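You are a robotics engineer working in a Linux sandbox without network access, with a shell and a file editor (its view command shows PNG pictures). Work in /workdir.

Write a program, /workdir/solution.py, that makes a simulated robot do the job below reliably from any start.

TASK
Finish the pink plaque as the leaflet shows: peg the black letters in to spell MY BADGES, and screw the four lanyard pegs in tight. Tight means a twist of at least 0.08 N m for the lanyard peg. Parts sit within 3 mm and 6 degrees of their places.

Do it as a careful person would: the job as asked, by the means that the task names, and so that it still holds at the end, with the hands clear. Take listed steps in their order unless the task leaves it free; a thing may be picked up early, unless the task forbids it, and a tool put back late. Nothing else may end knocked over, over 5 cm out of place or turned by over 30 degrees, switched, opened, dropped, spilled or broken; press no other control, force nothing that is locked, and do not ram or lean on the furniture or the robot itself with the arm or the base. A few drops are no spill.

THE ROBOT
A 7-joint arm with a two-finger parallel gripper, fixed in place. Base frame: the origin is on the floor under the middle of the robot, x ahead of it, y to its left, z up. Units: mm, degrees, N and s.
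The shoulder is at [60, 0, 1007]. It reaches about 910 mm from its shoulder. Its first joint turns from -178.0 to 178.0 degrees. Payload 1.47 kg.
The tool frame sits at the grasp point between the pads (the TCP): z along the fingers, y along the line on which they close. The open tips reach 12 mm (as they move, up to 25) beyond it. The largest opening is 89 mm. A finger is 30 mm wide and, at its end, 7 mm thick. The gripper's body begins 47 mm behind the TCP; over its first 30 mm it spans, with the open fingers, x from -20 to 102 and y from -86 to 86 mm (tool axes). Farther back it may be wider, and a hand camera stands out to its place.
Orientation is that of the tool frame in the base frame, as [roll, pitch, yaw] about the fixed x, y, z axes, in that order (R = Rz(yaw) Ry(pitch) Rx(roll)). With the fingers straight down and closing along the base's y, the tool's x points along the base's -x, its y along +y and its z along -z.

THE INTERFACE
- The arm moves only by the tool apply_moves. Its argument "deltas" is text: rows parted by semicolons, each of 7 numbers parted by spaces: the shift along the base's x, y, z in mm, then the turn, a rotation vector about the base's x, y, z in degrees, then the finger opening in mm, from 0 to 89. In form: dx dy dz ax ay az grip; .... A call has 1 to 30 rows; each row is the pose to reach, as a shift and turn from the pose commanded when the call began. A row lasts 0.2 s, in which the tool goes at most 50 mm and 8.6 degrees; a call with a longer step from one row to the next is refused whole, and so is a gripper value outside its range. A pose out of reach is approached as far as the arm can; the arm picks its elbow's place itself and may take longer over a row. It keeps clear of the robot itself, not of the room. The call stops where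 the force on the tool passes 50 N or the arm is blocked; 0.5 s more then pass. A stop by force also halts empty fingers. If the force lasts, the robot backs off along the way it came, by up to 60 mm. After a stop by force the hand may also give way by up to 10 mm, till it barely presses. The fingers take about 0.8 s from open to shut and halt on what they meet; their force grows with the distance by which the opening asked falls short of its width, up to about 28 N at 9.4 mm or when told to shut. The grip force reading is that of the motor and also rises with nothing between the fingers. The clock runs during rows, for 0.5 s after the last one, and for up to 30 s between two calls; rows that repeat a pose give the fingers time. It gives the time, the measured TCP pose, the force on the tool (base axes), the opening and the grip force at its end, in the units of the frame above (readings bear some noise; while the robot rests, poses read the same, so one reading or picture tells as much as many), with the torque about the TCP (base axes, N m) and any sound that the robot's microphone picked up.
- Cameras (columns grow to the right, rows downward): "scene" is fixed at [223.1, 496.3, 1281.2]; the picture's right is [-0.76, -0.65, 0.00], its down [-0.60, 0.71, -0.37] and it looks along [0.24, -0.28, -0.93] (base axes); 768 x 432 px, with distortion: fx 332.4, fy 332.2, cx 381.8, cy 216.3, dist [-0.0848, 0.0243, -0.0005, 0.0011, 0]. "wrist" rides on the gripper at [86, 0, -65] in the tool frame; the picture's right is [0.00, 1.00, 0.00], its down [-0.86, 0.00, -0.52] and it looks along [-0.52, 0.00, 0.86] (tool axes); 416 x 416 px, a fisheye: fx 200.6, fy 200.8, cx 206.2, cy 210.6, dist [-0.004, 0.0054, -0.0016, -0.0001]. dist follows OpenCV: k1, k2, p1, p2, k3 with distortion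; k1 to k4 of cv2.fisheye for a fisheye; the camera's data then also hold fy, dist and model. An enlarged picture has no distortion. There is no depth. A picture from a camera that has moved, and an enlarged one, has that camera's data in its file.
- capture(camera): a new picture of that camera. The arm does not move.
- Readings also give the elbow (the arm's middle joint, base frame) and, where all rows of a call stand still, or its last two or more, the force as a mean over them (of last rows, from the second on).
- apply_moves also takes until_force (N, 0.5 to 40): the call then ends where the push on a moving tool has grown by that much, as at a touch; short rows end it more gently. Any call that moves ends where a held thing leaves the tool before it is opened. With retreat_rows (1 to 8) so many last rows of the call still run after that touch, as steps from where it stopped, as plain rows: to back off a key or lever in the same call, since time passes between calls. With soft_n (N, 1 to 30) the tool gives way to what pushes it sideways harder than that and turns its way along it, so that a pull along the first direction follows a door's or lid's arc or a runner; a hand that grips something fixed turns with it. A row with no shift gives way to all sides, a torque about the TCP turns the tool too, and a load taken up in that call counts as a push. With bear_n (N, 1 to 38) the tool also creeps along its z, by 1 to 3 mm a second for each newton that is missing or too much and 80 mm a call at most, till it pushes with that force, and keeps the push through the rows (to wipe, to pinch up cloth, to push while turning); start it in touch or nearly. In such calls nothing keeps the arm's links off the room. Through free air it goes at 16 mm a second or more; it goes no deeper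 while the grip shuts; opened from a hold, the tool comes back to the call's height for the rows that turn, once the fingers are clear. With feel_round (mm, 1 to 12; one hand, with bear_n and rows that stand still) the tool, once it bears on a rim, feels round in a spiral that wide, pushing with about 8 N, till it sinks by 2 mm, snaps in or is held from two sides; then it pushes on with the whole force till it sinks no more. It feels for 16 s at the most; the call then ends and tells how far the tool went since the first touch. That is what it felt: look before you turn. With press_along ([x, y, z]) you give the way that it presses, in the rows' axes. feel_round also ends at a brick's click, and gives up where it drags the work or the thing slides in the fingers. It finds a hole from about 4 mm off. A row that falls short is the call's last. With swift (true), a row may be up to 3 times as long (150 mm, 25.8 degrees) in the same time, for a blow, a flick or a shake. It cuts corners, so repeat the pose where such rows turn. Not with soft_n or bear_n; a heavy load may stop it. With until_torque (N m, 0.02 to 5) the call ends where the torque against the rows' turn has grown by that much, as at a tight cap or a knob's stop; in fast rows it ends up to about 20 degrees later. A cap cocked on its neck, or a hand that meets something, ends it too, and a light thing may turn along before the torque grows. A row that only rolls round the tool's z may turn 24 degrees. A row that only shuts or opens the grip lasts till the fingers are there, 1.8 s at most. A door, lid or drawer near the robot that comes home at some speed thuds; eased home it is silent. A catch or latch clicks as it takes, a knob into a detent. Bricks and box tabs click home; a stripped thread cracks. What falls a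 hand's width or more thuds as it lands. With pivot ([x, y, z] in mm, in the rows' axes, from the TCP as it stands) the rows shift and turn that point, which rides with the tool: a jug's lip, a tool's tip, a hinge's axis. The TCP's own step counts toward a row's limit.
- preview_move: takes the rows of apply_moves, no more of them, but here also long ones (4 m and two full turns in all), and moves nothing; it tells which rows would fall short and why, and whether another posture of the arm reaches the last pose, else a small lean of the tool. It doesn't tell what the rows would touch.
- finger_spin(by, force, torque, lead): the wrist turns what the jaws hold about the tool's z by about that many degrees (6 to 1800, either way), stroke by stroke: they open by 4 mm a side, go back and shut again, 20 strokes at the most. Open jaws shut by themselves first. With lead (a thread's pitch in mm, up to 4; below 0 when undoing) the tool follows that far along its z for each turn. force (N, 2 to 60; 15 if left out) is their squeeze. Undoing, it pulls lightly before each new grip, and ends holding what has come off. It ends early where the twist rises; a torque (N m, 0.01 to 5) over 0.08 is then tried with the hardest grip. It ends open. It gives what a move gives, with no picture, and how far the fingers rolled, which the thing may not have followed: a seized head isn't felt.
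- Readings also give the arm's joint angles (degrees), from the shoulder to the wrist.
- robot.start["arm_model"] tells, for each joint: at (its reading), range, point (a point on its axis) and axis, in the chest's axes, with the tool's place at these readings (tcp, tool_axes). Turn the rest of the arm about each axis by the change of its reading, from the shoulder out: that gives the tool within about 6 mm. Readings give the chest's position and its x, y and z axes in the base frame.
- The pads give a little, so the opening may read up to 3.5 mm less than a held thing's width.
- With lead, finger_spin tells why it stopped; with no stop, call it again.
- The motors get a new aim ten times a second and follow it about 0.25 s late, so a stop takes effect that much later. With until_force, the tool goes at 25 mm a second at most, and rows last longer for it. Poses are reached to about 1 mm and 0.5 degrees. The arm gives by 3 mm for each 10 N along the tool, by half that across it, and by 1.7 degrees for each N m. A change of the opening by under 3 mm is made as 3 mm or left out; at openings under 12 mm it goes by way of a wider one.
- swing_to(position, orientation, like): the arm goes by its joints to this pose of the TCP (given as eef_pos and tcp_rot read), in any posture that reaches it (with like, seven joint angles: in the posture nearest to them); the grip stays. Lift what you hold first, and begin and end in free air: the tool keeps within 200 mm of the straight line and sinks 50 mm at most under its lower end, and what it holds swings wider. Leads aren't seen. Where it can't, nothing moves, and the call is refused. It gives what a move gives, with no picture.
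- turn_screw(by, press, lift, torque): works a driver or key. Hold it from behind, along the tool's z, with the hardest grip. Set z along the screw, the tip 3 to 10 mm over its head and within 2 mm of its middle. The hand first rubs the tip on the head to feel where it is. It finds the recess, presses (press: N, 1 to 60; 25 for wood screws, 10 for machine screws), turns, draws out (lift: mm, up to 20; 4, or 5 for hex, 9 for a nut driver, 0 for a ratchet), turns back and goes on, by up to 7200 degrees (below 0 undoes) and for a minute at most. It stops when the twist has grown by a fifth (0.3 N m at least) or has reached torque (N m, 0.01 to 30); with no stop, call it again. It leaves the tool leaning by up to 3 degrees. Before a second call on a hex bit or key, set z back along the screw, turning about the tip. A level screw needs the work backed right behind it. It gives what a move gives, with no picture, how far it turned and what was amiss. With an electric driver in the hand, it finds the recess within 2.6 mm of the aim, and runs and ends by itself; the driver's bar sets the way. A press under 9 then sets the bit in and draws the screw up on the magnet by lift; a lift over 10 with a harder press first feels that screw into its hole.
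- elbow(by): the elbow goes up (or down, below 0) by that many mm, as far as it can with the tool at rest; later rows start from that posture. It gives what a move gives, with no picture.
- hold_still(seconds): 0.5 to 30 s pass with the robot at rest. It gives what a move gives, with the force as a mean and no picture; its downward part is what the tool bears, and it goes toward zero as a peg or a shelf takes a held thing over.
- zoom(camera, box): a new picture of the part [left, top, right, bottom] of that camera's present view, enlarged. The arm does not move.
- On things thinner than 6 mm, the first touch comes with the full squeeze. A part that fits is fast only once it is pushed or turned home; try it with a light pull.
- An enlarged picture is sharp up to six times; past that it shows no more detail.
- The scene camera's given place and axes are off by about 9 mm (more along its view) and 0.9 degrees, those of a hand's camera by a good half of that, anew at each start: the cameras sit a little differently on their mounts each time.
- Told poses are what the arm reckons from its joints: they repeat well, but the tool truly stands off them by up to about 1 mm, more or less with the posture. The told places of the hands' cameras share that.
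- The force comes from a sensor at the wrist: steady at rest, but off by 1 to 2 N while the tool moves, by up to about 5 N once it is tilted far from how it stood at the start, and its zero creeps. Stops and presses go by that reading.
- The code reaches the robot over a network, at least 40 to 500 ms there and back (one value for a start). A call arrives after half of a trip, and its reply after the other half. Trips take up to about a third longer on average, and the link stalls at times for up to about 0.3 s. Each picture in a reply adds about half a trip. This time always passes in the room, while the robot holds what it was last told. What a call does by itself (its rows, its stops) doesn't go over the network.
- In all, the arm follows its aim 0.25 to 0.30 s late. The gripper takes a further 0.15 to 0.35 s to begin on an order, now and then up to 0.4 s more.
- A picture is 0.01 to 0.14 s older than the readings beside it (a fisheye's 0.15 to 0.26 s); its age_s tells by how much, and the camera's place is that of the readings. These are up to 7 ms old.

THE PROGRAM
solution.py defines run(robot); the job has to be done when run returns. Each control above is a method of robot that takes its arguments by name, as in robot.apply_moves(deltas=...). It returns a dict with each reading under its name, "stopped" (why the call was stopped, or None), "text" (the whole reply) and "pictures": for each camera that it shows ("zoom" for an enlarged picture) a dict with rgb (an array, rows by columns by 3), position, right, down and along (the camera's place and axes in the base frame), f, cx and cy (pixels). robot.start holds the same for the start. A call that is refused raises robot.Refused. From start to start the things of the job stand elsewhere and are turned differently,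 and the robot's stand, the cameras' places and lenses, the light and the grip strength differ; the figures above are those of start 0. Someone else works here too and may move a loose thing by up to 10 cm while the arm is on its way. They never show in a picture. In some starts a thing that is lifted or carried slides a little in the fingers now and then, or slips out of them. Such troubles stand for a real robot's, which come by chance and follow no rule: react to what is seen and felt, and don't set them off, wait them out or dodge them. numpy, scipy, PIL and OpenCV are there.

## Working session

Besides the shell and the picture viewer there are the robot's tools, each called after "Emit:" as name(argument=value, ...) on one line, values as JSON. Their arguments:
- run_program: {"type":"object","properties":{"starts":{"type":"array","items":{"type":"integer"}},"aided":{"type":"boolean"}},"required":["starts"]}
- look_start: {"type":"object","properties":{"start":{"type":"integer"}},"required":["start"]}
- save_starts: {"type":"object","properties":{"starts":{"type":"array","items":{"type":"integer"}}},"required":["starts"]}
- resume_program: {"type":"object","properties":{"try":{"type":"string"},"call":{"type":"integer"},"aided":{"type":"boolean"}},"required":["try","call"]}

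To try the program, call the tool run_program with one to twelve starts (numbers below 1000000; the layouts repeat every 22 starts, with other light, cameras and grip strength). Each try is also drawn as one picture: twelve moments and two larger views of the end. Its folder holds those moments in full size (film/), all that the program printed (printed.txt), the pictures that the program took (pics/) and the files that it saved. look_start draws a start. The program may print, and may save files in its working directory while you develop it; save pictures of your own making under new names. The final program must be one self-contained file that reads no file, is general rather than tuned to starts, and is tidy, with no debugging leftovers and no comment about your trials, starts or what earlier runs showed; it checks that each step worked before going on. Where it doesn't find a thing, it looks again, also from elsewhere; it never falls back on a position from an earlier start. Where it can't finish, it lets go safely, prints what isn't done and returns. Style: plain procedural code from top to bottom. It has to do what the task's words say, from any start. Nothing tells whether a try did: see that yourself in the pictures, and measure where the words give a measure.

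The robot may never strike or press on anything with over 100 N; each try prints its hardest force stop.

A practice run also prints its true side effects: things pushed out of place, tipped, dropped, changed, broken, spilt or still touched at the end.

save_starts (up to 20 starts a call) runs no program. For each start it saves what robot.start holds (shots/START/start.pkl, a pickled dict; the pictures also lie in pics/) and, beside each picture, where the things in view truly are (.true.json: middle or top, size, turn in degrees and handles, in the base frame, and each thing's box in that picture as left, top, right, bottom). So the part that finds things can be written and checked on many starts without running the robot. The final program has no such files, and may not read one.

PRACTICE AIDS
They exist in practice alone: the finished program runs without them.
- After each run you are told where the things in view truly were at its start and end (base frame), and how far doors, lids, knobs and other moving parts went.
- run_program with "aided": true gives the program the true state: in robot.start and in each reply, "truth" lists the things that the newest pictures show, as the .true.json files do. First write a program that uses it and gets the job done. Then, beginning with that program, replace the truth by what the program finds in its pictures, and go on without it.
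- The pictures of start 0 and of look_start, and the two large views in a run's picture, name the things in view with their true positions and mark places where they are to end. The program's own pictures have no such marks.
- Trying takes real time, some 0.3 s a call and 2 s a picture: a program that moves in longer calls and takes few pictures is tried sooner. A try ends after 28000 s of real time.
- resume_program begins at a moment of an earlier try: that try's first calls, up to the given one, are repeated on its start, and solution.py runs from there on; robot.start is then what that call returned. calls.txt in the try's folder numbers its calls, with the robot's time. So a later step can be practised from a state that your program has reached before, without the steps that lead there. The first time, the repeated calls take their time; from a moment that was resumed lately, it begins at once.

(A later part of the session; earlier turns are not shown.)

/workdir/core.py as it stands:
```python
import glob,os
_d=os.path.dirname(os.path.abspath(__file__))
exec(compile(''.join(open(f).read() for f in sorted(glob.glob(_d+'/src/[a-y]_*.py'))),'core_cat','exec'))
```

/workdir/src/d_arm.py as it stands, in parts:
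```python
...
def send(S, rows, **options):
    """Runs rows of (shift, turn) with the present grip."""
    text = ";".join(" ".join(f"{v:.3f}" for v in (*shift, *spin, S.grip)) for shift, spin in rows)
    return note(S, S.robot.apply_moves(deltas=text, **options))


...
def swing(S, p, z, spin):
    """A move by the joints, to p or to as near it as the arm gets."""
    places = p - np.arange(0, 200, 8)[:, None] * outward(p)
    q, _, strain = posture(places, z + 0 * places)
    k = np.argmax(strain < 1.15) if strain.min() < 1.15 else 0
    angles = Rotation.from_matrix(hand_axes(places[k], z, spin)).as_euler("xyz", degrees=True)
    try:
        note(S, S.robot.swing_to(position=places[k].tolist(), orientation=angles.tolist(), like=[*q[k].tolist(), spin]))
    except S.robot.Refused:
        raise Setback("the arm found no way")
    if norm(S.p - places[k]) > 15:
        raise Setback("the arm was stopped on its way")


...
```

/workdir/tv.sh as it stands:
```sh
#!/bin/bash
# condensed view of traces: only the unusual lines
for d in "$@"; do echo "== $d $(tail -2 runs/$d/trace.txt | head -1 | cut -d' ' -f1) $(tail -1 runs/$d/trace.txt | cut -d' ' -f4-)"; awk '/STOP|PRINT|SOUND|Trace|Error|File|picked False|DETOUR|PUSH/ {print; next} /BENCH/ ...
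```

```bash
cd /workdir && grep -n "touch\|STOP\|stopped" runs/020_start74/trace.txt | cut -c1-170
```

```text
24:[210s #36 c118]   touch [0.0, 0.0, 0.0] -> -0.31 F [0.1, 0.6, 0.2]
46:[313s #51 c171]   touch [0.0, 0.0, 0.0] -> -0.11 F [0.7, 0.7, 0.8]
58:[363s #59 c200]   touch [0.0, 0.0, 0.0] -> 0.08 F [0.7, 0.2, 0.2]
70:[411s #67 c228]   touch [0.0, 0.0, 0.0] -> 0.05 F [0.9, 0.7, 0.5]
103:[569s #91 c318]   touch [0.0, 0.0, 0.0] -> 0.5 F [0.5, 0.4, 0.4]
115:[617s #99 c346]   touch [0.0, 0.0, 0.0] -> 0.25 F [0.5, 0.7, 0.0]
127:[676s #107 c380]   touch [0.0, 0.0, 0.0] -> 3.66 F [0.5, 0.4, 0.5]
139:[745s #118 c421]   touch [-6.7, -6.0, -0.0] -> 9.45 F [0.8, 0.6, -0.3]
141:[755s #119 c429]   touch [0.0, 0.0, 0.0] -> 6.38 F [0.8, 0.6, -0.3]
143:[878s #120 c439]   stopped: the twist at the wrist rose to the torque asked for
153:[930s #126 c469]   touch [-6.7, -6.0, -0.0] -> 8.5 F [1.5, 0.8, -0.6]
155:[938s #127 c475]   touch [0.0, 0.0, 0.0] -> 5.55 F [1.5, 0.7, -0.7]
157:[1069s #128 c489]   stopped: the twist at the wrist rose to the torque asked for
174:[1170s #141 c549]   touch [-6.7, -6.0, -0.0] -> 9.17 F [0.3, 0.4, -0.1]
176:[1178s #142 c555]   touch [0.0, 0.0, 0.0] -> 6.79 F [0.4, 0.4, -0.1]
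178:[1302s #143 c566]   stopped: the twist at the wrist rose to the torque asked for
195:[1400s #156 c626]   touch [-6.7, -6.0, -0.0] -> 9.35 F [0.6, 1.0, 1.1]
197:[1410s #157 c634]   touch [0.0, 0.0, 0.0] -> 6.3 F [0.6, 1.1, 0.7]
199:[1536s #158 c645]   stopped: the twist at the wrist rose to the torque asked for
```

```bash
cd /workdir && sed -n 116,205p runs/020_start74/trace.txt | cut -c1-200
```

```text
[622s #100 c349]    plaque [-0.04, -0.15, -0.14] -0.07  4 0 doubt 2
[622s #101 c349]    fit E 0.97 d [0.1, -0.1, 0.2] ang 0.2
[622s #101 c349]   OK E [0.1, 0.4, 0.1]
[628s #102 c353]    plaque [0.17, 0.19, -0.13] 0.09  3 0 doubt 3
[628s #102 c353] MOVE S final at [259.0, 499.0, 760.0] tilt 18.0 cost -0.7 w 51.5 theta 95.0 pitch -8.0 roll 0.0 q [62.0, 25.0, 0.0, 121.0, 47.0, 33.0, 70.0]
[640s #103 c360]    fit S 0.97 d [-3.4, 6.1, -6.1] ang 17.1
[648s #104 c361]    fit S 0.98 d [-0.3, 0.4, -0.3] ang 0.2
[655s #104 c366]   picked True w 50.3 of 51.5
[666s #105 c373]    held S 1.0 d [0.2, -0.9, 6.4] ang 2.2
[666s #106 c373]    plaque [-0.05, 0.12, 0.15] -0.01  3 0 doubt 1
[668s #107 c374]    held S 0.91 d [-0.1, 0.1, 0.1] ang 0.0
[676s #107 c380]   touch [0.0, 0.0, 0.0] -> 3.66 F [0.5, 0.4, 0.5]
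[682s #108 c383]    plaque [0.05, -0.04, 0.0] 0.0  1 0 doubt 2
[682s #109 c383]    fit S 1.0 d [0.1, -0.3, -3.2] ang 0.4
[682s #109 c383]   OK S [0.4, 0.4, 0.5]
[699s #113 c395] SURVEY 4 A*B*D*E*G*M*S*Y*llll ['strip', 'block'] True [590.6, 300.5, 759.3]
[705s #114 c398]    plaque [0.24, -0.08, 0.0] -0.01  2 0 doubt 3
[705s #114 c398] MOVE lanyard peg final at [695.0, -54.0, 781.0] tilt 0.0 cost 0.0 w 25.9 theta -50.0 pitch 0.0 roll 0.0 q [-5.0, 43.0, 0.0, 83.0, -0.0, 55.0, -45.0]
[716s #115 c404]    fit l 1.0 d [0.3, -0.2, -0.8] ang 0.2
[722s #116 c405]    fit l 0.98 d [0.2, 0.2, 0.5] ang 0.1
[731s #116 c410]   picked True w 25.9 of 25.9
[737s #117 c415]    held l 0.97 d [0.2, -0.6, -0.1] ang 0.9
[737s #118 c415]    plaque [-0.49, -0.21, -0.07] -0.04  2 0 doubt 1
[745s #118 c421]   touch [-6.7, -6.0, -0.0] -> 9.45 F [0.8, 0.6, -0.3]
[747s #119 c423]    held l 0.86 d [-0.1, -0.1, 0.0] ang 0.4
[755s #119 c429]   touch [0.0, 0.0, 0.0] -> 6.38 F [0.8, 0.6, -0.3]
[764s #120 c434]    fit l 0.97 d [-0.3, -0.2, 0.1] ang 0.6
[878s #120 c439]   stopped: the twist at the wrist rose to the torque asked for
[881s #121 c441]    fit l 0.99 d [-0.7, -1.0, -0.1] ang 0.2
[881s #121 c441]   OK peg
[888s #122 c445]    plaque [0.42, 0.8, 0.0] 0.0  1 0 doubt 3
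[888s #122 c445] MOVE lanyard peg final at [778.0, 31.0, 752.0] tilt 83.0 cost 12.6 w 25.9 theta -80.0 pitch 65.0 roll 0.0 q [7.0, 54.0, 0.0, 73.0, -24.0, 44.0, -141.0]
[899s #123 c450]    fit l 0.93 d [-0.2, 0.4, 0.0] ang 0.6
[906s #124 c451]    fit l 0.92 d [0.1, 0.0, -0.1] ang 0.1
[914s #124 c456]   picked True w 25.5 of 25.9
[922s #125 c463]    held l 0.99 d [0.2, 0.2, -0.3] ang 0.1
[922s #126 c463]    plaque [0.0, 0.0, 0.0] 0.0 none 0 0 doubt 1
[930s #126 c469]   touch [-6.7, -6.0, -0.0] -> 8.5 F [1.5, 0.8, -0.6]
[932s #127 c471]    held l 0.99 d [-0.0, 0.0, -0.1] ang 0.0
[938s #127 c475]   touch [0.0, 0.0, 0.0] -> 5.55 F [1.5, 0.7, -0.7]
[955s #128 c484]    fit l 0.97 d [-0.6, -0.0, 0.8] ang 0.3
[1069s #128 c489]   stopped: the twist at the wrist rose to the torque asked for
[1072s #129 c491]    fit l 0.97 d [-0.1, -0.9, 0.1] ang 0.2
[1072s #129 c491]   OK peg
[1079s #130 c495]    plaque [0.13, 0.67, 0.0] 0.0  1 0 doubt 3
[1079s #130 c495] MOVE lanyard peg DETOUR at [509.0, 21.0, 752.0] tilt 82.0 cost 1.1 w 25.9 theta 90.0 pitch -85.0 roll 0.0 q [3.0, 17.0, 0.0, 132.0, -1.0, 34.0, -10.0]
[1086s #131 c499]    fit l 0.94 d [0.1, 0.4, 0.9] ang 0.5
[1090s #132 c500]    fit l 0.89 d [-0.1, 0.1, -0.1] ang 0.3
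[1098s #132 c505]   picked True w 25.5 of 25.9
[1125s #136 c521]    fit l 0.9 d [0.0, -0.0, 0.0] ang 0.0
[1125s #136 c521] SURVEY 4 A*B*D*E*G*M*S*Y*lll*l* ['strip', 'block'] True [589.2, 299.0, 759.2]
[1136s #137 c525]    plaque [-0.04, 0.14, 0.04] 0.29  2 0 doubt 3
[1136s #137 c525] MOVE lanyard peg final at [582.0, 61.0, 768.0] tilt 82.0 cost 3.1 w 25.9 theta 90.0 pitch -35.0 roll 0.0 q [25.0, 41.0, 0.0, 96.0, -44.0, 74.0, 140.0]
[1142s #138 c530]    fit l 0.98 d [-0.1, 0.4, 0.8] ang 0.1
[1146s #139 c531]    fit l 0.97 d [-0.1, 0.1, 0.4] ang 0.1
[1154s #139 c536]   picked True w 25.5 of 25.9
[1162s #140 c543]    held l 0.78 d [-0.6, 0.6, -0.1] ang 0.0
[1162s #141 c543]    plaque [0.09, -0.16, -0.24] -0.03  2 0 doubt 1
[1170s #141 c549]   touch [-6.7, -6.0, -0.0] -> 9.17 F [0.3, 0.4, -0.1]
[1172s #142 c551]    held l 0.85 d [0.3, -0.4, 0.2] ang 0.4
[1178s #142 c555]   touch [0.0, 0.0, 0.0] -> 6.79 F [0.4, 0.4, -0.1]
[1188s #143 c561]    fit l 0.96 d [-0.7, 1.0, -0.2] ang 0.1
[1302s #143 c566]   stopped: the twist at the wrist rose to the torque asked for
[1305s #144 c568]    fit l 0.97 d [0.0, -1.2, 0.5] ang 0.1
[1305s #144 c568]   OK peg
[1311s #145 c572]    plaque [-0.26, 0.23, -0.0] 0.0  1 0 doubt 3
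[1311s #145 c572] MOVE lanyard peg DETOUR at [657.0, 24.0, 752.0] tilt 82.0 cost 5.1 w 50.0 theta -66.0 pitch 57.0 roll 76.0 q [1.0, 44.0, 0.0, 85.0, 6.0, 57.0, 49.0]
[1317s #146 c576]    fit l 0.79 d [-0.4, -0.0, 0.8] ang 1.1
[1321s #147 c577]    fit l 0.78 d [0.0, 0.1, -0.2] ang 0.6
[1328s #147 c582]   picked True w 44.4 of 50.0
[1355s #151 c598]    fit l 0.89 d [0.0, 0.0, 0.0] ang 0.1
[1355s #151 c598] SURVEY 4 A*B*D*E*G*M*S*Y*ll*l*l* ['strip', 'block'] True [587.8, 298.1, 759.0]
[1361s #152 c601]    plaque [0.15, 0.25, 0.0] 0.0  1 0 doubt 3
[1361s #152 c601] MOVE lanyard peg final at [582.0, 64.0, 768.0] tilt 82.0 cost 3.0 w 25.9 theta 90.0 pitch -35.0 roll 0.0 q [-11.0, 43.0, 0.0, 92.0, 41.0, 77.0, -141.0]
[1372s #153 c607]    fit l 0.95 d [0.4, -0.4, -0.2] ang 0.2
[1376s #154 c608]    fit l 0.86 d [-0.1, 0.4, -1.1] ang 0.4
[1384s #154 c613]   picked True w 25.5 of 25.9
[1392s #155 c620]    held l 0.98 d [-0.1, 1.5, 0.5] ang 0.4
[1392s #156 c620]    plaque [0.46, -0.19, 0.1] -0.0  1 0 doubt 1
[1400s #156 c626]   touch [-6.7, -6.0, -0.0] -> 9.35 F [0.6, 1.0, 1.1]
[1402s #157 c628]    held l 0.97 d [-0.0, -0.1, -0.0] ang 0.1
[1410s #157 c634]   touch [0.0, 0.0, 0.0] -> 6.3 F [0.6, 1.1, 0.7]
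[1422s #158 c640]    fit l 0.97 d [-0.2, -0.5, 0.3] ang 0.5
[1536s #158 c645]   stopped: the twist at the wrist rose to the torque asked for
[1540s #159 c647]    fit l 0.96 d [-2.0, -1.2, 0.2] ang 0.2
[1540s #159 c647]   OK peg
[1557s #163 c658] SURVEY 4 A*B*D*E*G*M*S*Y*l*l*l*l* ['strip', 'block'] True [587.2, 297.3, 759.1]
[1565s #163 c661] PRINT All letters are in and all pegs are tight.
[1565s #163 c661] real 3250 MB 353
```

View /workdir/runs/020_start74/film.png

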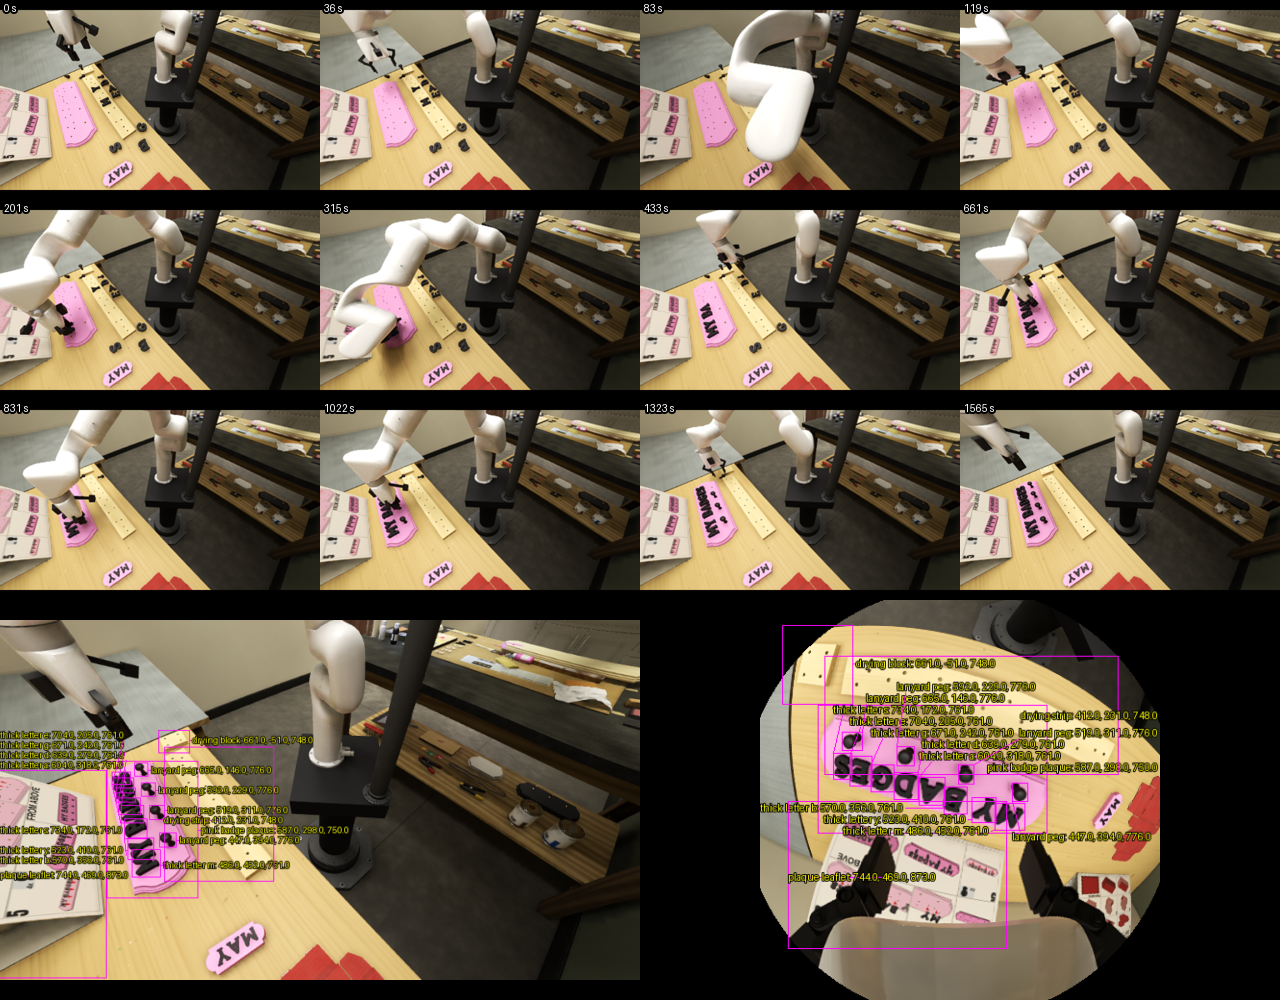

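```bash
cd /workdir && awk '$2>=880 && $2<=1130' runs/020_start74/calls.txt | tr '\n' ';' | sed 's/apply_moves/am/g; s/swing_to/sw/g; s/ s / /g'; echo; echo; awk '$2>=1300 && $2<=1425' runs/020_start74/calls.txt | tr '\n' ';' | sed 's/apply_moves/am/g; s/swing_to/sw/g; s/ s / /g'; echo; sed -n 1,115p runs/020_start74/trace.txt | grep -v "fit\|plaque \[" | cut -c1-180
```

```text
561 881.1 am;562 881.2 zoom;563 883.6 am;564 885.1 sw;565 886.5 sw;566 887.8 am;567 887.9 zoom;568 890.2 am;569 892.8 sw;570 895.3 sw;571 897.9 sw;572 899.1 am;573 899.2 zoom;574 905.8 am;575 905.9 zoom;576 907.7 am;577 909.7 am;578 911.7 am;579 913.0 am;580 913.9 am;581 915.0 am;582 916.2 sw;583 917.4 sw;584 918.5 sw;585 919.8 sw;586 920.8 sw;587 922.1 am;588 922.2 zoom;589 922.4 zoom;590 924.0 am;591 925.2 am;592 926.4 am;593 927.6 am;594 929.1 am;595 930.2 am;596 931.0 am;597 932.2 am;598 932.3 zoom;599 933.7 am;600 934.9 am;601 936.4 am;602 937.7 am;603 939.6 am;604 941.6 am;605 943.7 am;606 944.7 am;607 946.7 sw;608 948.8 sw;609 950.9 sw;610 953.0 sw;611 954.6 am;612 954.7 zoom;613 956.0 am;614 957.2 am;615 959.1 am;616 1021.8 finger_spin;617 1068.9 finger_spin;618 1071.0 am;619 1072.4 am;620 1072.5 zoom;621 1074.8 am;622 1076.2 sw;623 1077.5 sw;624 1078.7 am;625 1078.8 zoom;626 1081.0 am;627 1083.0 sw;628 1085.0 sw;629 1086.2 am;630 1086.3 zoom;631 1090.1 am;632 1090.2 zoom;633 1092.0 am;634 1094.0 am;635 1095.8 am;636 1097.0 am;637 1097.9 am;638 1098.8 am;639 1101.6 sw;640 1102.8 am;641 1105.5 am;642 1107.4 am;643 1109.4 am;644 1111.7 am;645 1113.0 sw;646 1114.0 sw;647 1115.2 am;648 1115.3 zoom;649 1117.4 sw;650 1119.4 am;651 1119.6 zoom;652 1121.2 sw;653 1122.5 am;654 1122.5 zoom;655 1123.7 sw;656 1124.9 am;657 1125.0 zoom;

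709 1301.9 finger_spin;710 1303.7 am;711 1305.1 am;712 1305.2 zoom;713 1307.3 am;714 1308.6 sw;715 1309.7 sw;716 1310.9 am;717 1311.0 zoom;718 1313.0 am;719 1314.3 sw;720 1315.6 sw;721 1316.8 am;722 1316.9 zoom;723 1320.7 am;724 1320.8 zoom;725 1322.6 am;726 1324.6 am;727 1326.0 am;728 1327.2 am;729 1328.3 am;730 1329.1 am;731 1330.8 sw;732 1332.0 am;733 1334.8 am;734 1336.7 am;735 1338.7 am;736 1340.8 am;737 1342.6 sw;738 1344.4 sw;739 1345.6 am;740 1345.7 zoom;741 1346.9 sw;742 1348.1 am;743 1348.2 zoom;744 1349.8 sw;745 1351.0 am;746 1351.1 zoom;747 1353.0 sw;748 1355.1 am;749 1355.2 zoom;750 1358.0 am;751 1359.4 sw;752 1360.7 am;753 1360.8 zoom;754 1362.5 am;755 1364.5 sw;756 1366.6 sw;757 1368.6 sw;758 1370.6 sw;759 1371.8 am;760 1371.9 zoom;761 1375.9 am;762 1376.0 zoom;763 1377.8 am;764 1379.8 am;765 1381.8 am;766 1383.1 am;767 1383.9 am;768 1384.9 am;769 1386.0 sw;770 1387.2 sw;771 1388.3 sw;772 1389.5 sw;773 1390.7 sw;774 1391.9 am;775 1392.0 zoom;776 1392.2 zoom;777 1393.8 am;778 1395.1 am;779 1396.3 am;780 1397.5 am;781 1399.0 am;782 1400.1 am;783 1401.0 am;784 1402.2 am;785 1402.3 zoom;786 1403.6 am;787 1404.8 am;788 1406.1 am;789 1407.3 am;790 1408.9 am;791 1410.1 am;792 1412.0 am;793 1414.0 am;794 1415.9 am;795 1418.5 sw;796 1421.1 sw;797 1422.4 am;798 1422.5 zoom;799 1423.8 am;800 1425.0 am;
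[72s #16 c48] mount [5.8, -0.12, -11.57, -0.03, 0.4, -0.04] [590.3, 300.4, 759.2]
[138s #30 c93] SURVEY 14 ABDEGMSYllll [] True [590.3, 300.1, 759.2]
[138s #30 c93] BENCH ABDEGMSYllll ['strip', 'block'] True
[175s #31 c98] MOVE M final at [387.0, 256.0, 762.0] tilt 0.0 cost -1.0 w 47.6 theta 0.0 pitch 0.0 roll 0.0 q [38.0, 10.0, 0.0, 140.0, 0.0, 30.0, -1.0]
[196s #33 c108]   picked True w 47.7 of 47.6
[201s #34 c112]    held M 1.0 d [-0.0, 0.2, 0.1] ang 0.4
[203s #36 c113]    held M 1.0 d [-0.1, -0.0, -0.1] ang 0.1
[210s #36 c118]   touch [0.0, 0.0, 0.0] -> -0.31 F [0.1, 0.6, 0.2]
[216s #38 c121]   OK M [0.5, 0.1, 0.2]
[223s #39 c125] MOVE Y final at [490.0, 153.0, 761.0] tilt 0.0 cost -1.3 w 51.6 theta 90.0 pitch 8.0 roll 0.0 q [17.0, 17.0, 0.0, 129.0, 13.0, 38.0, -119.0]
[246s #41 c136]   picked True w 51.4 of 51.6
[247s #41 c137] PRINT INJECT drop Y [508.0, 283.0, 800.0] tilt 0.0
[252s #41 c139] PRINT Setback in seat_part: it slipped out of the fingers.
[268s #45 c149] SURVEY 4 ABDEGM*SYllll ['strip', 'block'] True [590.6, 300.1, 759.4]
[279s #46 c153] MOVE Y final at [520.0, 254.0, 757.0] tilt 51.0 cost 8.6 w 51.2 theta -95.0 pitch 48.0 roll 0.0 q [30.0, 22.0, 0.0, 125.0, -14.0, 27.0, 160.0]
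[302s #48 c163]   picked True w 50.7 of 51.2
[308s #49 c168]    held Y 0.99 d [-0.3, -0.2, -0.3] ang 0.1
[309s #51 c169]    held Y 0.98 d [0.0, -0.0, -0.0] ang 0.1
[313s #51 c171]   touch [0.0, 0.0, 0.0] -> -0.11 F [0.7, 0.7, 0.8]
[319s #53 c174]   OK Y [0.2, 0.1, 0.2]
[324s #54 c178] MOVE B final at [131.0, 486.0, 751.0] tilt 16.0 cost -1.3 w 51.6 theta -90.0 pitch 0.0 roll 0.0 q [77.0, 29.0, 0.0, 111.0, 15.0, 52.0, 33.0]
[347s #56 c189]   picked True w 51.4 of 51.6
[355s #57 c195]    held B 0.98 d [-0.2, -0.1, -0.4] ang 0.3
[357s #59 c196]    held B 0.96 d [-0.0, 0.1, -0.1] ang 0.2
[363s #59 c200]   touch [0.0, 0.0, 0.0] -> 0.08 F [0.7, 0.2, 0.2]
[369s #61 c203]   OK B [0.3, 0.4, 0.3]
[374s #62 c207] MOVE A final at [393.0, 134.0, 753.0] tilt 13.0 cost 1.5 w 56.5 theta 65.0 pitch -16.0 roll 0.0 q [22.0, 4.0, 0.0, 149.0, 1.0, 30.0, 8.0]
[394s #64 c217]   picked True w 56.2 of 56.5
[401s #65 c222]    held A 1.0 d [0.9, -0.4, -0.3] ang 0.8
[403s #67 c223]    held A 0.99 d [0.0, -0.0, -0.0] ang 0.0
[411s #67 c228]   touch [0.0, 0.0, 0.0] -> 0.05 F [0.9, 0.7, 0.5]
[416s #69 c231]   OK A [0.4, 0.1, 0.2]
[423s #70 c236] MOVE D final at [460.0, 85.0, 754.0] tilt 14.0 cost 0.3 w 55.0 theta -125.0 pitch -8.0 roll 0.0 q [11.0, 13.0, 0.0, 134.0, -1.0, 41.0, 108.0]
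[445s #72 c246]   picked True w 54.8 of 55.0
[449s #72 c249] PRINT INJECT drop D [642.0, 281.0, 802.0] tilt 0.0
[454s #72 c251] PRINT Setback in seat_part: it slipped out of the fingers.
[470s #76 c262] SURVEY 4 A*B*D*EGM*SY*llll ['strip', 'block'] True [590.5, 300.6, 759.4]
[474s #78 c263]   OK D [0.6, 0.3, 0.6]
[478s #79 c266] MOVE G final at [152.0, 397.0, 755.0] tilt 1.0 cost -1.2 w 51.5 theta 80.0 pitch -8.0 roll 0.0 q [77.0, 14.0, 0.0, 134.0, 1.0, 41.0, 12.0]
[500s #81 c278]   picked True w 51.1 of 51.5
[504s #81 c281] PRINT INJECT drop G [414.0, 321.0, 800.0] tilt 1.0
[508s #81 c283] PRINT Setback in seat_part: it slipped out of the fingers.
[524s #85 c294] SURVEY 4 A*B*D*EGM*SY*llll ['strip', 'block'] True [590.2, 299.9, 759.5]
[532s #86 c298] MOVE G final at [418.0, 329.0, 754.0] tilt 18.0 cost -0.6 w 51.5 theta -100.0 pitch 0.0 roll 0.0 q [36.0, 26.0, 0.0, 116.0, 21.0, 49.0, 142.0]
[555s #88 c308]   picked True w 50.7 of 51.5
[560s #89 c312]    held G 0.9 d [-0.7, -0.1, -0.2] ang 0.9
[562s #91 c313]    held G 0.92 d [0.0, 0.1, -0.2] ang 0.7
[569s #91 c318]   touch [0.0, 0.0, 0.0] -> 0.5 F [0.5, 0.4, 0.4]
[575s #93 c321]   OK G [0.2, 0.2, 0.4]
[581s #94 c325] MOVE E final at [346.0, 188.0, 755.0] tilt 0.0 cost 0.7 w 60.9 theta 50.0 pitch -8.0 roll 0.0 q [35.0, 3.0, 0.0, 151.0, -11.0, 33.0, -36.0]
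[602s #96 c336]   picked True w 60.7 of 60.9
[607s #97 c340]    held E 0.98 d [0.0, 0.4, 0.2] ang 0.6
[609s #99 c341]    held E 0.94 d [-0.0, 0.0, -0.0] ang 0.1
[617s #99 c346]   touch [0.0, 0.0, 0.0] -> 0.25 F [0.5, 0.7, 0.0]
```

```bash
cd /workdir && ./tv.sh 020_start69 020_start75 020_start86 020_start79 020_start83
```

```text
== 020_start69 [2053s real 3979 MB 399
[300s #49 c172] PRINT INJECT drop A [638.0, 283.0, 800.0] tilt 0.0
[305s #49 c174] PRINT Setback in seat_part: it slipped out of the fingers.
[320s #53 c185] SURVEY 4 AB*DEGM*SY*llll  [617.0, 357.3, 760.5]
[401s #66 c229] PRINT Setback in seat_part: it sits badly in the fingers.
[433s #70 c250] SURVEY 4 A*B*EGM*SY*llll  [616.9, 357.2, 760.0]
[495s #85 c298] SURVEY 14 A*B*DEGM*SY*llll  [617.0, 357.2, 760.5]
[495s #85 c298] BENCH A*B*DEGM*SY*llll 
[553s #89 c317] PRINT Setback in seat_part: it sits badly in the fingers.
[588s #93 c339] SURVEY 4 A*B*EGM*SY*llll  [616.8, 357.2, 760.2]
[657s #108 c387] SURVEY 14 A*B*DEGM*SY*llll  [617.1, 356.9, 760.6]
[657s #108 c387] BENCH A*B*DEGM*SY*llll 
[657s #108 c387] MOVE D DETOUR at [819.0, 101.0, 753.0] tilt 13.0 cost 2.3 w 55.1 theta 60.0 pitch 32.0 roll 0.0 q [6.0, 62.0, 0.0, 62.0, 13.0, 35.0, -7.0]
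[741s #114 c420] SURVEY 4 A*B*DEGM*SY*llll  [616.9, 357.1, 760.6]
[821s #125 c467] PRINT INJECT drop G [705.0, 308.0, 801.0] tilt 0.0
[825s #125 c469] PRINT Setback in seat_part: it slipped out of the fingers.
[840s #129 c480] SURVEY 4 A*B*D*EGM*SY*llll  [616.8, 357.2, 760.1]
[915s #140 c520] PRINT INJECT drop E [616.0, 263.0, 799.0] tilt 0.0
[919s #140 c522] PRINT Setback in seat_part: it slipped out of the fingers.
[935s #144 c534] SURVEY 4 A*B*D*EG*M*SY*llll  [616.8, 356.9, 760.4]
[946s #145 c538] MOVE E DETOUR at [575.0, 235.0, 759.0] tilt 154.0 cost 8.7 w 60.9 theta 125.0 pitch 124.0 roll 0.0 q [16.0, 30.0, 0.0, 113.0, 58.0, 38.0, 83.0]
[974s #147 c550] PRINT Setback in seat_part: it slipped out of the fingers.
[995s #151 c564] SURVEY 4 A*B*D*EG*M*SY*llll  [617.0, 356.9, 760.3]
[1002s #152 c568] MOVE E DETOUR at [594.0, 245.0, 750.0] tilt 171.0 cost 9.6 w 51.6 theta 90.0 pitch 156.0 roll 0.0 q [26.0, 48.0, 0.0, 77.0, -4.0, 70.0, -15.0]
[1054s #158 c598] SURVEY 4 A*B*D*EG*M*SY*llll  [617.0, 357.0, 760.5]
[1063s #159 c602] MOVE E DETOUR at [538.0, 207.0, 777.0] tilt 90.0 cost 3.9 w 51.6 theta -90.0 pitch -40.0 roll 0.0 q [44.0, 36.0, 0.0, 107.0, -54.0, 67.0, 140.0]
[1119s #165 c634] SURVEY 4 A*B*D*EG*M*SY*llll  [617.0, 356.9, 760.4]
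[1196s #176 c677]   picked False w 88.9 of 50.9
[1204s #177 c683] MOVE S DETOUR at [412.0, 604.0, 753.0] tilt 1.0 cost -1.3 w 51.6 theta -90.0 pitch -8.0 roll 0.0 q [58.0, 54.0, 0.0, 70.0, 6.0, 51.0, 138.0]
[1260s #183 c714] SURVEY 4 A*B*D*E*G*M*SY*llll  [616.8, 357.1, 760.1]
== 020_start75 [1712s real 3440 MB 401
[281s #45 c169] PRINT INJECT drop B [366.0, 368.0, 799.0] tilt 6.0
[286s #45 c171] PRINT Setback in seat_part: it slipped out of the fingers.
[304s #49 c182] SURVEY 4 ABDEGM*SY*llll  [504.6, 273.6, 758.6]
[383s #60 c223] PRINT INJECT drop A [533.0, 200.0, 799.0] tilt 0.0
[388s #60 c225] PRINT Setback in seat_part: it slipped out of the fingers.
[408s #64 c236] SURVEY 4 AB*DEGM*SY*llll  [505.0, 273.6, 759.0]
[591s #91 c336] PRINT INJECT drop E [626.0, 187.0, 800.0] tilt 0.0
[595s #91 c338] PRINT Setback in seat_part: it slipped out of the fingers.
[611s #95 c348] SURVEY 4 A*B*D*E*G*M*SY*llll  [505.5, 273.7, 758.6]
[720s #113 c409] PRINT Setback in seat_part: its place in the fingers cannot be made out.
[760s #117 c432] SURVEY 4 A*B*D*E*G*M*S*Y*lll  [505.4, 273.5, 758.7]
[990s #129 c505] PRINT Setback in seat_part: its place in the fingers cannot be made out.
[1027s #133 c528] SURVEY 4 A*B*D*E*G*M*S*Y*ll*  [505.7, 272.1, 758.7]
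[1286s #156 c627] SURVEY 14 A*B*D*E*G*M*S*Y*lll*l*  [505.7, 272.1, 758.7]
[1286s #156 c627] BENCH A*B*D*E*G*M*S*Y*lll*l* 
== 020_start86 [1578s real 3348 MB 345
[215s #33 c108]   STOP in pick_up short by [1.4, 0.4, 2.7] F [-0.2, -0.3, 0.1]
[215s #33 c108] PRINT Setback in seat_part: the hand met something.
[233s #37 c118] SURVEY 4 ABDEGM*SYllll  [583.6, 326.3, 758.6]
[264s #40 c132]   STOP in pick_up short by [0.6, 0.4, 1.8] F [0.0, 0.2, -0.2]
[367s #56 c188]   picked False w 88.8 of 51.6
[1257s #128 c508] MOVE lanyard peg DETOUR at [750.0, -59.0, 751.0] tilt 82.0 cost 5.0 w 50.0 theta 56.0 pitch -57.0 roll 76.0 q [-5.0, 57.0, 0.0, 65.0, -2.0, 58.0, -
[1285s #130 c522] PRINT INJECT drop lanyard peg [582.0, 62.0, 798.0] tilt 82.0
[1290s #130 c524] PRINT Setback in seat_part: it slipped out of the fingers.
[1309s #134 c535] SURVEY 4 A*B*D*E*G*M*S*Y*ll*l*l*  [580.3, 322.6, 758.6]
[1349s #137 c556] PRINT INJECT drop lanyard peg [645.0, 155.0, 818.0] tilt 15.0
[1353s #137 c558] PRINT Setback in seat_part: it slipped out of the fingers.
[1370s #141 c569] SURVEY 4 A*B*D*E*G*M*S*Y*ll*l*l*  [580.3, 322.4, 758.6]
== 020_start79 [2266s real 4109 MB 479
[248s #33 c114] PRINT INJECT drop Y [427.0, 182.0, 801.0] tilt 15.0
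[253s #33 c116] PRINT Setback in seat_part: it slipped out of the fingers.
[273s #37 c126] SURVEY 4 ABDEGM*SYllll  [410.7, 465.2, 760.2]
[319s #40 c146] PRINT INJECT drop Y [366.0, 438.0, 802.0] tilt 5.0
[324s #40 c148] PRINT Setback in seat_part: it slipped out of the fingers.
[343s #44 c159] SURVEY 4 ABDEGM*SYllll  [410.8, 465.8, 760.1]
[730s #96 c348] PRINT INJECT drop S [460.0, 347.0, 801.0] tilt 2.0
[734s #96 c350] PRINT Setback in seat_part: it slipped out of the fingers.
[754s #100 c361] SURVEY 4 A*B*D*E*G*M*SY*llll  [411.2, 465.8, 760.2]
[764s #101 c364] MOVE S None PUSH
[770s #102 c366] PUSH [458.0, 306.2, 757.0] None
[770s #102 c366] PRINT Setback in seat_part: no grasp was found.
[788s #106 c375] SURVEY 4 A*B*D*E*G*M*SY*llll  [411.1, 465.3, 760.1]
[794s #107 c378] MOVE S None PUSH
[800s #108 c380] PUSH [458.0, 306.0, 757.6] None
[800s #108 c380] PRINT Setback in seat_part: no grasp was found.
[881s #122 c425] SURVEY 14 A*B*D*E*G*M*SY*llll  [411.0, 465.9, 760.1]
[881s #122 c425] BENCH A*B*D*E*G*M*SY*llll 
[915s #123 c432] MOVE S None PUSH
[921s #124 c434] PUSH [457.8, 306.3, 757.2] None
[921s #124 c434] PRINT Setback in seat_part: no grasp was found.
[937s #128 c443] SURVEY 4 A*B*D*E*G*M*SY*llll  [411.1, 465.4, 760.0]
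[944s #129 c446] MOVE S None PUSH
[950s #130 c448] PUSH [457.9, 306.1, 757.6] None
[950s #130 c448] PRINT Setback in seat_part: no grasp was found.
[966s #134 c457] SURVEY 4 A*B*D*E*G*M*SY*llll  [411.0, 465.4, 760.1]
[974s #135 c460] MOVE S None PUSH
[981s #136 c462] PUSH [457.9, 305.9, 758.1] None
[981s #136 c462] PRINT Setback in seat_part: no grasp was found.
[1059s #150 c507] SURVEY 14 A*B*D*E*G*M*SY*llll  [411.1, 466.0, 760.1]
[1059s #150 c507] BENCH A*B*D*E*G*M*SY*llll 
[1103s #154 c522] SURVEY 4 A*B*D*E*G*M*SY*llll  [411.1, 466.0, 760.1]
[1116s #155 c527] MOVE S None PUSH
[1122s #156 c529] PUSH [457.9, 306.0, 756.6] None
[1122s #156 c529] PRINT Setback in seat_part: no grasp was found.
[1142s #160 c538] SURVEY 4 A*B*D*E*G*M*SY*llll  [410.9, 465.6, 760.0]
[1151s #161 c542] MOVE S None PUSH
[1157s #162 c544] PUSH [457.9, 306.1, 757.7] None
[1157s #162 c544] PRINT Setback in seat_part: no grasp was found.
[1176s #166 c553] SURVEY 4 A*B*D*E*G*M*SY*llll  [411.1, 465.4, 760.1]
[1185s #167 c557] MOVE S None PUSH
[1191s #168 c559] PUSH [457.9, 306.2, 757.2] None
[1191s #168 c559] PRINT Setback in seat_part: no grasp was found.
[1274s #182 c604] SURVEY 14 A*B*D*E*G*M*SY*llll  [411.1, 465.9, 759.9]
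[1274s #182 c604] BENCH A*B*D*E*G*M*SY*llll 
[1326s #186 c620] SURVEY 4 A*B*D*E*G*M*SY*llll  [411.1, 465.8, 759.9]
[1355s #190 c634] SURVEY 4 A*B*D*E*G*M*SY*llll  [411.0, 465.9, 759.9]
[2197s #226 c851] SURVEY 4 A*B*D*E*G*M*SY*l*l*l*l*  [408.6, 466.4, 760.3]
[2228s #230 c865] SURVEY 4 A*B*D*E*G*M*SY*l*l*l*l*  [408.4, 466.1, 760.3]
[2255s #234 c879] SURVEY 4 A*B*D*E*G*M*SY*l*l*l*l*  [408.7, 466.3, 760.3]
[2266s #234 c882] PRINT Not done: S
== 020_start83 [2195s real 3919 MB 514
[383s #57 c194] PRINT INJECT plaque [3.1, 43.8, 0.0]
[390s #59 c198] PRINT Setback in seat_part: the plaque has moved.
[429s #63 c218] SURVEY 4 A*B*DEGMSY*llll  [573.0, 352.7, 758.9]
[594s #82 c293] PRINT INJECT drop E [699.0, 275.0, 800.0] tilt 0.0
[598s #82 c295] PRINT Setback in seat_part: it slipped out of the fingers.
[616s #86 c306] SURVEY 4 A*B*D*E*G*MSY*llll  [572.7, 352.9, 758.9]
[660s #91 c326] PRINT INJECT drop S [536.0, 422.0, 801.0] tilt 11.0
[665s #91 c328] PRINT Setback in seat_part: it slipped out of the fingers.
[685s #95 c339] SURVEY 4 A*B*D*E*G*M*SY*llll  [572.8, 353.0, 758.8]
[1216s #126 c497] MOVE lanyard peg DETOUR at [804.0, 124.0, 752.0] tilt 82.0 cost 1.5 w 25.9 theta -90.0 pitch 100.0 roll 0.0 q [11.0, 62.0, 0.0, 60.0, -10.0, 42.0, 
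[1269s #132 c525] SURVEY 4 A*B*D*E*G*M*S*Y*lll*l*  [572.2, 351.5, 759.0]
[1308s #135 c544] PRINT INJECT drop lanyard peg [593.0, 179.0, 816.0] tilt 51.0
[1313s #135 c546] PRINT Setback in seat_part: it slipped out of the fingers.
[1330s #139 c556] SURVEY 4 A*B*D*E*G*M*S*Y*lll*l*  [572.0, 351.2, 759.0]
[1336s #140 c559] MOVE lanyard peg DETOUR at [735.0, -67.0, 752.0] tilt 82.0 cost 3.0 w 25.9 theta -90.0 pitch 85.0 roll 0.0 q [-5.0, 56.0, 0.0, 66.0, 2.0, 55.0, -32
[1396s #146 c588] SURVEY 4 A*B*D*E*G*M*S*Y*lll*l*  [571.5, 351.0, 758.9]
[1596s #155 c641] MOVE lanyard peg None PUSH
[1603s #156 c644] PUSH [531.7, 269.4, 761.8] None
[1603s #156 c644] PRINT Setback in seat_part: no grasp was found.
[1619s #160 c653] SURVEY 4 A*B*D*E*G*M*S*Y*ll*l*l*  [570.3, 351.7, 758.9]
[1628s #161 c657] MOVE lanyard peg None PUSH
[1634s #162 c660] PUSH [531.1, 273.4, 757.5] None
[1634s #162 c660] PRINT Setback in seat_part: no grasp was found.
[1650s #166 c669] SURVEY 4 A*B*D*E*G*M*S*Y*ll*l*l*  [570.2, 351.7, 758.9]
[1660s #167 c673] MOVE lanyard peg None PUSH
[1666s #168 c676] PUSH [531.2, 273.3, 756.8] None
[1666s #168 c676] PRINT Setback in seat_part: no grasp was found.
[1742s #182 c720] SURVEY 14 A*B*D*E*G*M*S*Y*ll*l*l*  [570.7, 351.8, 758.9]
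[1742s #182 c720] BENCH A*B*D*E*G*M*S*Y*ll*l*l* 
[1777s #183 c727] MOVE lanyard peg None PUSH
[1782s #184 c730] PUSH [531.5, 273.3, 756.8] None
[1782s #184 c730] PRINT Setback in seat_part: no grasp was found.
[1798s #188 c739] SURVEY 4 A*B*D*E*G*M*S*Y*ll*l*l*  [570.6, 351.8, 758.9]
[1806s #189 c743] MOVE lanyard peg None PUSH
[1812s #190 c746] PUSH [531.3, 273.5, 756.6] None
[1812s #190 c746] PRINT Setback in seat_part: no grasp was found.
[1828s #194 c755] SURVEY 4 A*B*D*E*G*M*S*Y*ll*l*l*  [570.5, 351.7, 758.9]
[1835s #195 c758] MOVE lanyard peg None PUSH
[1841s #196 c761] PUSH [531.4, 273.3, 757.0] None
[1841s #196 c761] PRINT Setback in seat_part: no grasp was found.
[1917s #210 c806] SURVEY 14 A*B*D*E*G*M*S*Y*ll*l*l*  [570.6, 351.6, 758.9]
[1917s #210 c806] BENCH A*B*D*E*G*M*S*Y*ll*l*l* 
[1966s #214 c821] SURVEY 4 A*B*D*E*G*M*S*Y*ll*l*l*  [570.7, 351.7, 758.9]
[1978s #215 c826] MOVE lanyard peg None PUSH
[1983s #216 c829] PUSH [531.4, 272.9, 756.5] None
[1983s #216 c829] PRINT Setback in seat_part: no grasp was found.
[2000s #220 c838] SURVEY 4 A*B*D*E*G*M*S*Y*ll*l*l*  [570.4, 351.8, 758.9]
[2010s #221 c842] MOVE lanyard peg None PUSH
[2017s #222 c845] PUSH [531.3, 273.3, 757.0] None
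[2017s #222 c845] PRINT Setback in seat_part: no grasp was found.
[2033s #226 c854] SURVEY 4 A*B*D*E*G*M*S*Y*ll*l*l*  [570.5, 351.6, 758.9]
[2040s #227 c858] MOVE lanyard peg None PUSH
[2047s #228 c861] PUSH [531.3, 273.2, 757.3] None
[2047s #228 c861] PRINT Setback in seat_part: no grasp was found.
[2119s #242 c905] SURVEY 14 A*B*D*E*G*M*S*Y*ll*l*l*  [570.6, 351.7, 758.9]
[2119s #242 c905] BENCH A*B*D*E*G*M*S*Y*ll*l*l* 
[2165s #246 c920] SURVEY 4 A*B*D*E*G*M*S*Y*ll*l*l*  [570.6, 351.7, 758.9]
[2187s #250 c933] SURVEY 4 A*B*D*E*G*M*S*Y*ll*l*l*  [570.6, 351.8, 758.9]
[2195s #250 c936] PRINT Not done: lanyard peg
```

```bash
cd /workdir && cat near.py t13.py t12.py t16.py
```

```text
"""usage: near.py run:x,y,z[:count[:last]] ... crops of the last logged views that show a place"""
from dbg import *
import sys
ims=[]
for a in sys.argv[1:]:
    run,p,*n=a.split(':'); P=np.array(p.split(','),float); LOG,_=load(run); got=0; want=int(n[0]) if n else 2
    for i in range(int(n[1]) if len(n)>1 else len(LOG)-1,-1,-1):
        v=vw(LOG[i]); ring=about_z(np.arange(0,360,45))[:,:,0]*40+P
        if in_sight(v,ring).all():
            u=project(v,P[None])[0]; r=v.f*55/norm(v.pose[1]-P); M=np.float32([[150/r,0,150-u[0]*150/r],[0,150/r,150-u[1]*150/r]])
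            im=cv2.warpAffine(overlay(v,[]),M,(300,300),flags=cv2.INTER_CUBIC); cv2.putText(im,f'{run[4:]} #{i}',(3,15),0,0.5,(0,0,255),1); ims.append(im); got+=1
            if got==want: break
sheet(ims,cols=6)
from dbg import *
import sys
ims=[]
for a in sys.argv[1:]:
    run,n=a.split(':'); LOG,_=load('019_start'+run if '_' not in run else run); e=LOG[int(n)-1]; v=vw(e); name,pose,share=e['fits'][0]
    s=fit_shape(SHAPES[name],pose,[v],(1,))[1]
    im=cv2.resize(overlay(v,[(SHAPES[name],pose)],1,2),(300,300),interpolation=cv2.INTER_AREA); cv2.putText(im,f'{a} {s:.2f} br{v.bright:.0f}',(3,15),0,0.5,(0,0,255),1); ims.append(im)
sheet(ims,cols=5)
from dbg import *
import core,sys,re
def st(run,view):
    n=0
    for l in open(f'runs/{run}/trace.txt'):
        if 'SURVEY' in l:
            n+=1
            if int(re.search(r'#(\d+)',l)[1])>=view: break
    return state(run,n)
if __name__=='__main__':
  for run,view,job in (('019_start45',143,9),('019_start63',154,10)):
    S=st(run,view); name,seat=JOBS[job]; part=[p for p in loose_parts(S,name) if middle_of(p)[2]>762][0]
    m=plan(S,part,seat); print(run,m.final,np.round(middle_of(part)),np.round(part.pose[0][:,2],2),np.round(to_world(m.target,part.shape.middle)),np.round(m.target[0][:,2],2), 'low',to_world(part.pose,part.shape.cloud)[:,2].min())
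    g=GRASPS[name]; room=chart(S,part); T=goals(S,part,seat)
    for pose in (part.pose,m.target):
        c=effort(room,compose(pose,g.tool),g.width,PICK_GAP,g.cost,99999); k=cheapest(c,99999); lean=angle_between(g.tool[0][k][:,:,2],-UP)
        print(len(k),'seat lean min',np.sort(lean)[:8].round(), 'rank of <60',np.flatnonzero(lean<62)[:10])
        gg,t=pairs(k,np.arange(36)); c2=effort(room,compose(some(T,t),some(g.tool,gg)),g.width[gg],RELEASE_GAP,c[gg],99999)
        ok=np.unique(gg[np.isfinite(c2)]); sight=angle_between(HEAD*UP-compose(g.tool,(np.eye(3),CAMERA_AT))[1],-UP)
        print('  feasible',len(ok),[(int(np.flatnonzero(k==i)[0]),round(angle_between(g.tool[0][i][:,2],-UP)),round(sight[i])) for i in ok][:12])
from t12 import *
import core
src=open('src/h_plan.py').read(); src=src[src.index('def plan_push'):].replace("        k, gain =","        if length%20==0: print(length,len(k),(clear>0).sum(),(strain<1).sum(),(hand_room(room, tool, shut[k])>0).sum(),good.sum(),np.unique(way[k[good]]),clear[good].max(initial=0),to_beat)\n        k, gain =")
exec(src,core.__dict__)
S=st('019_start62',193); LOG,_=load('019_start62'); v=vw(LOG[194]); part=loose_parts(S,PEG)[0]
print(core.plan_push(S,part,v))
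```

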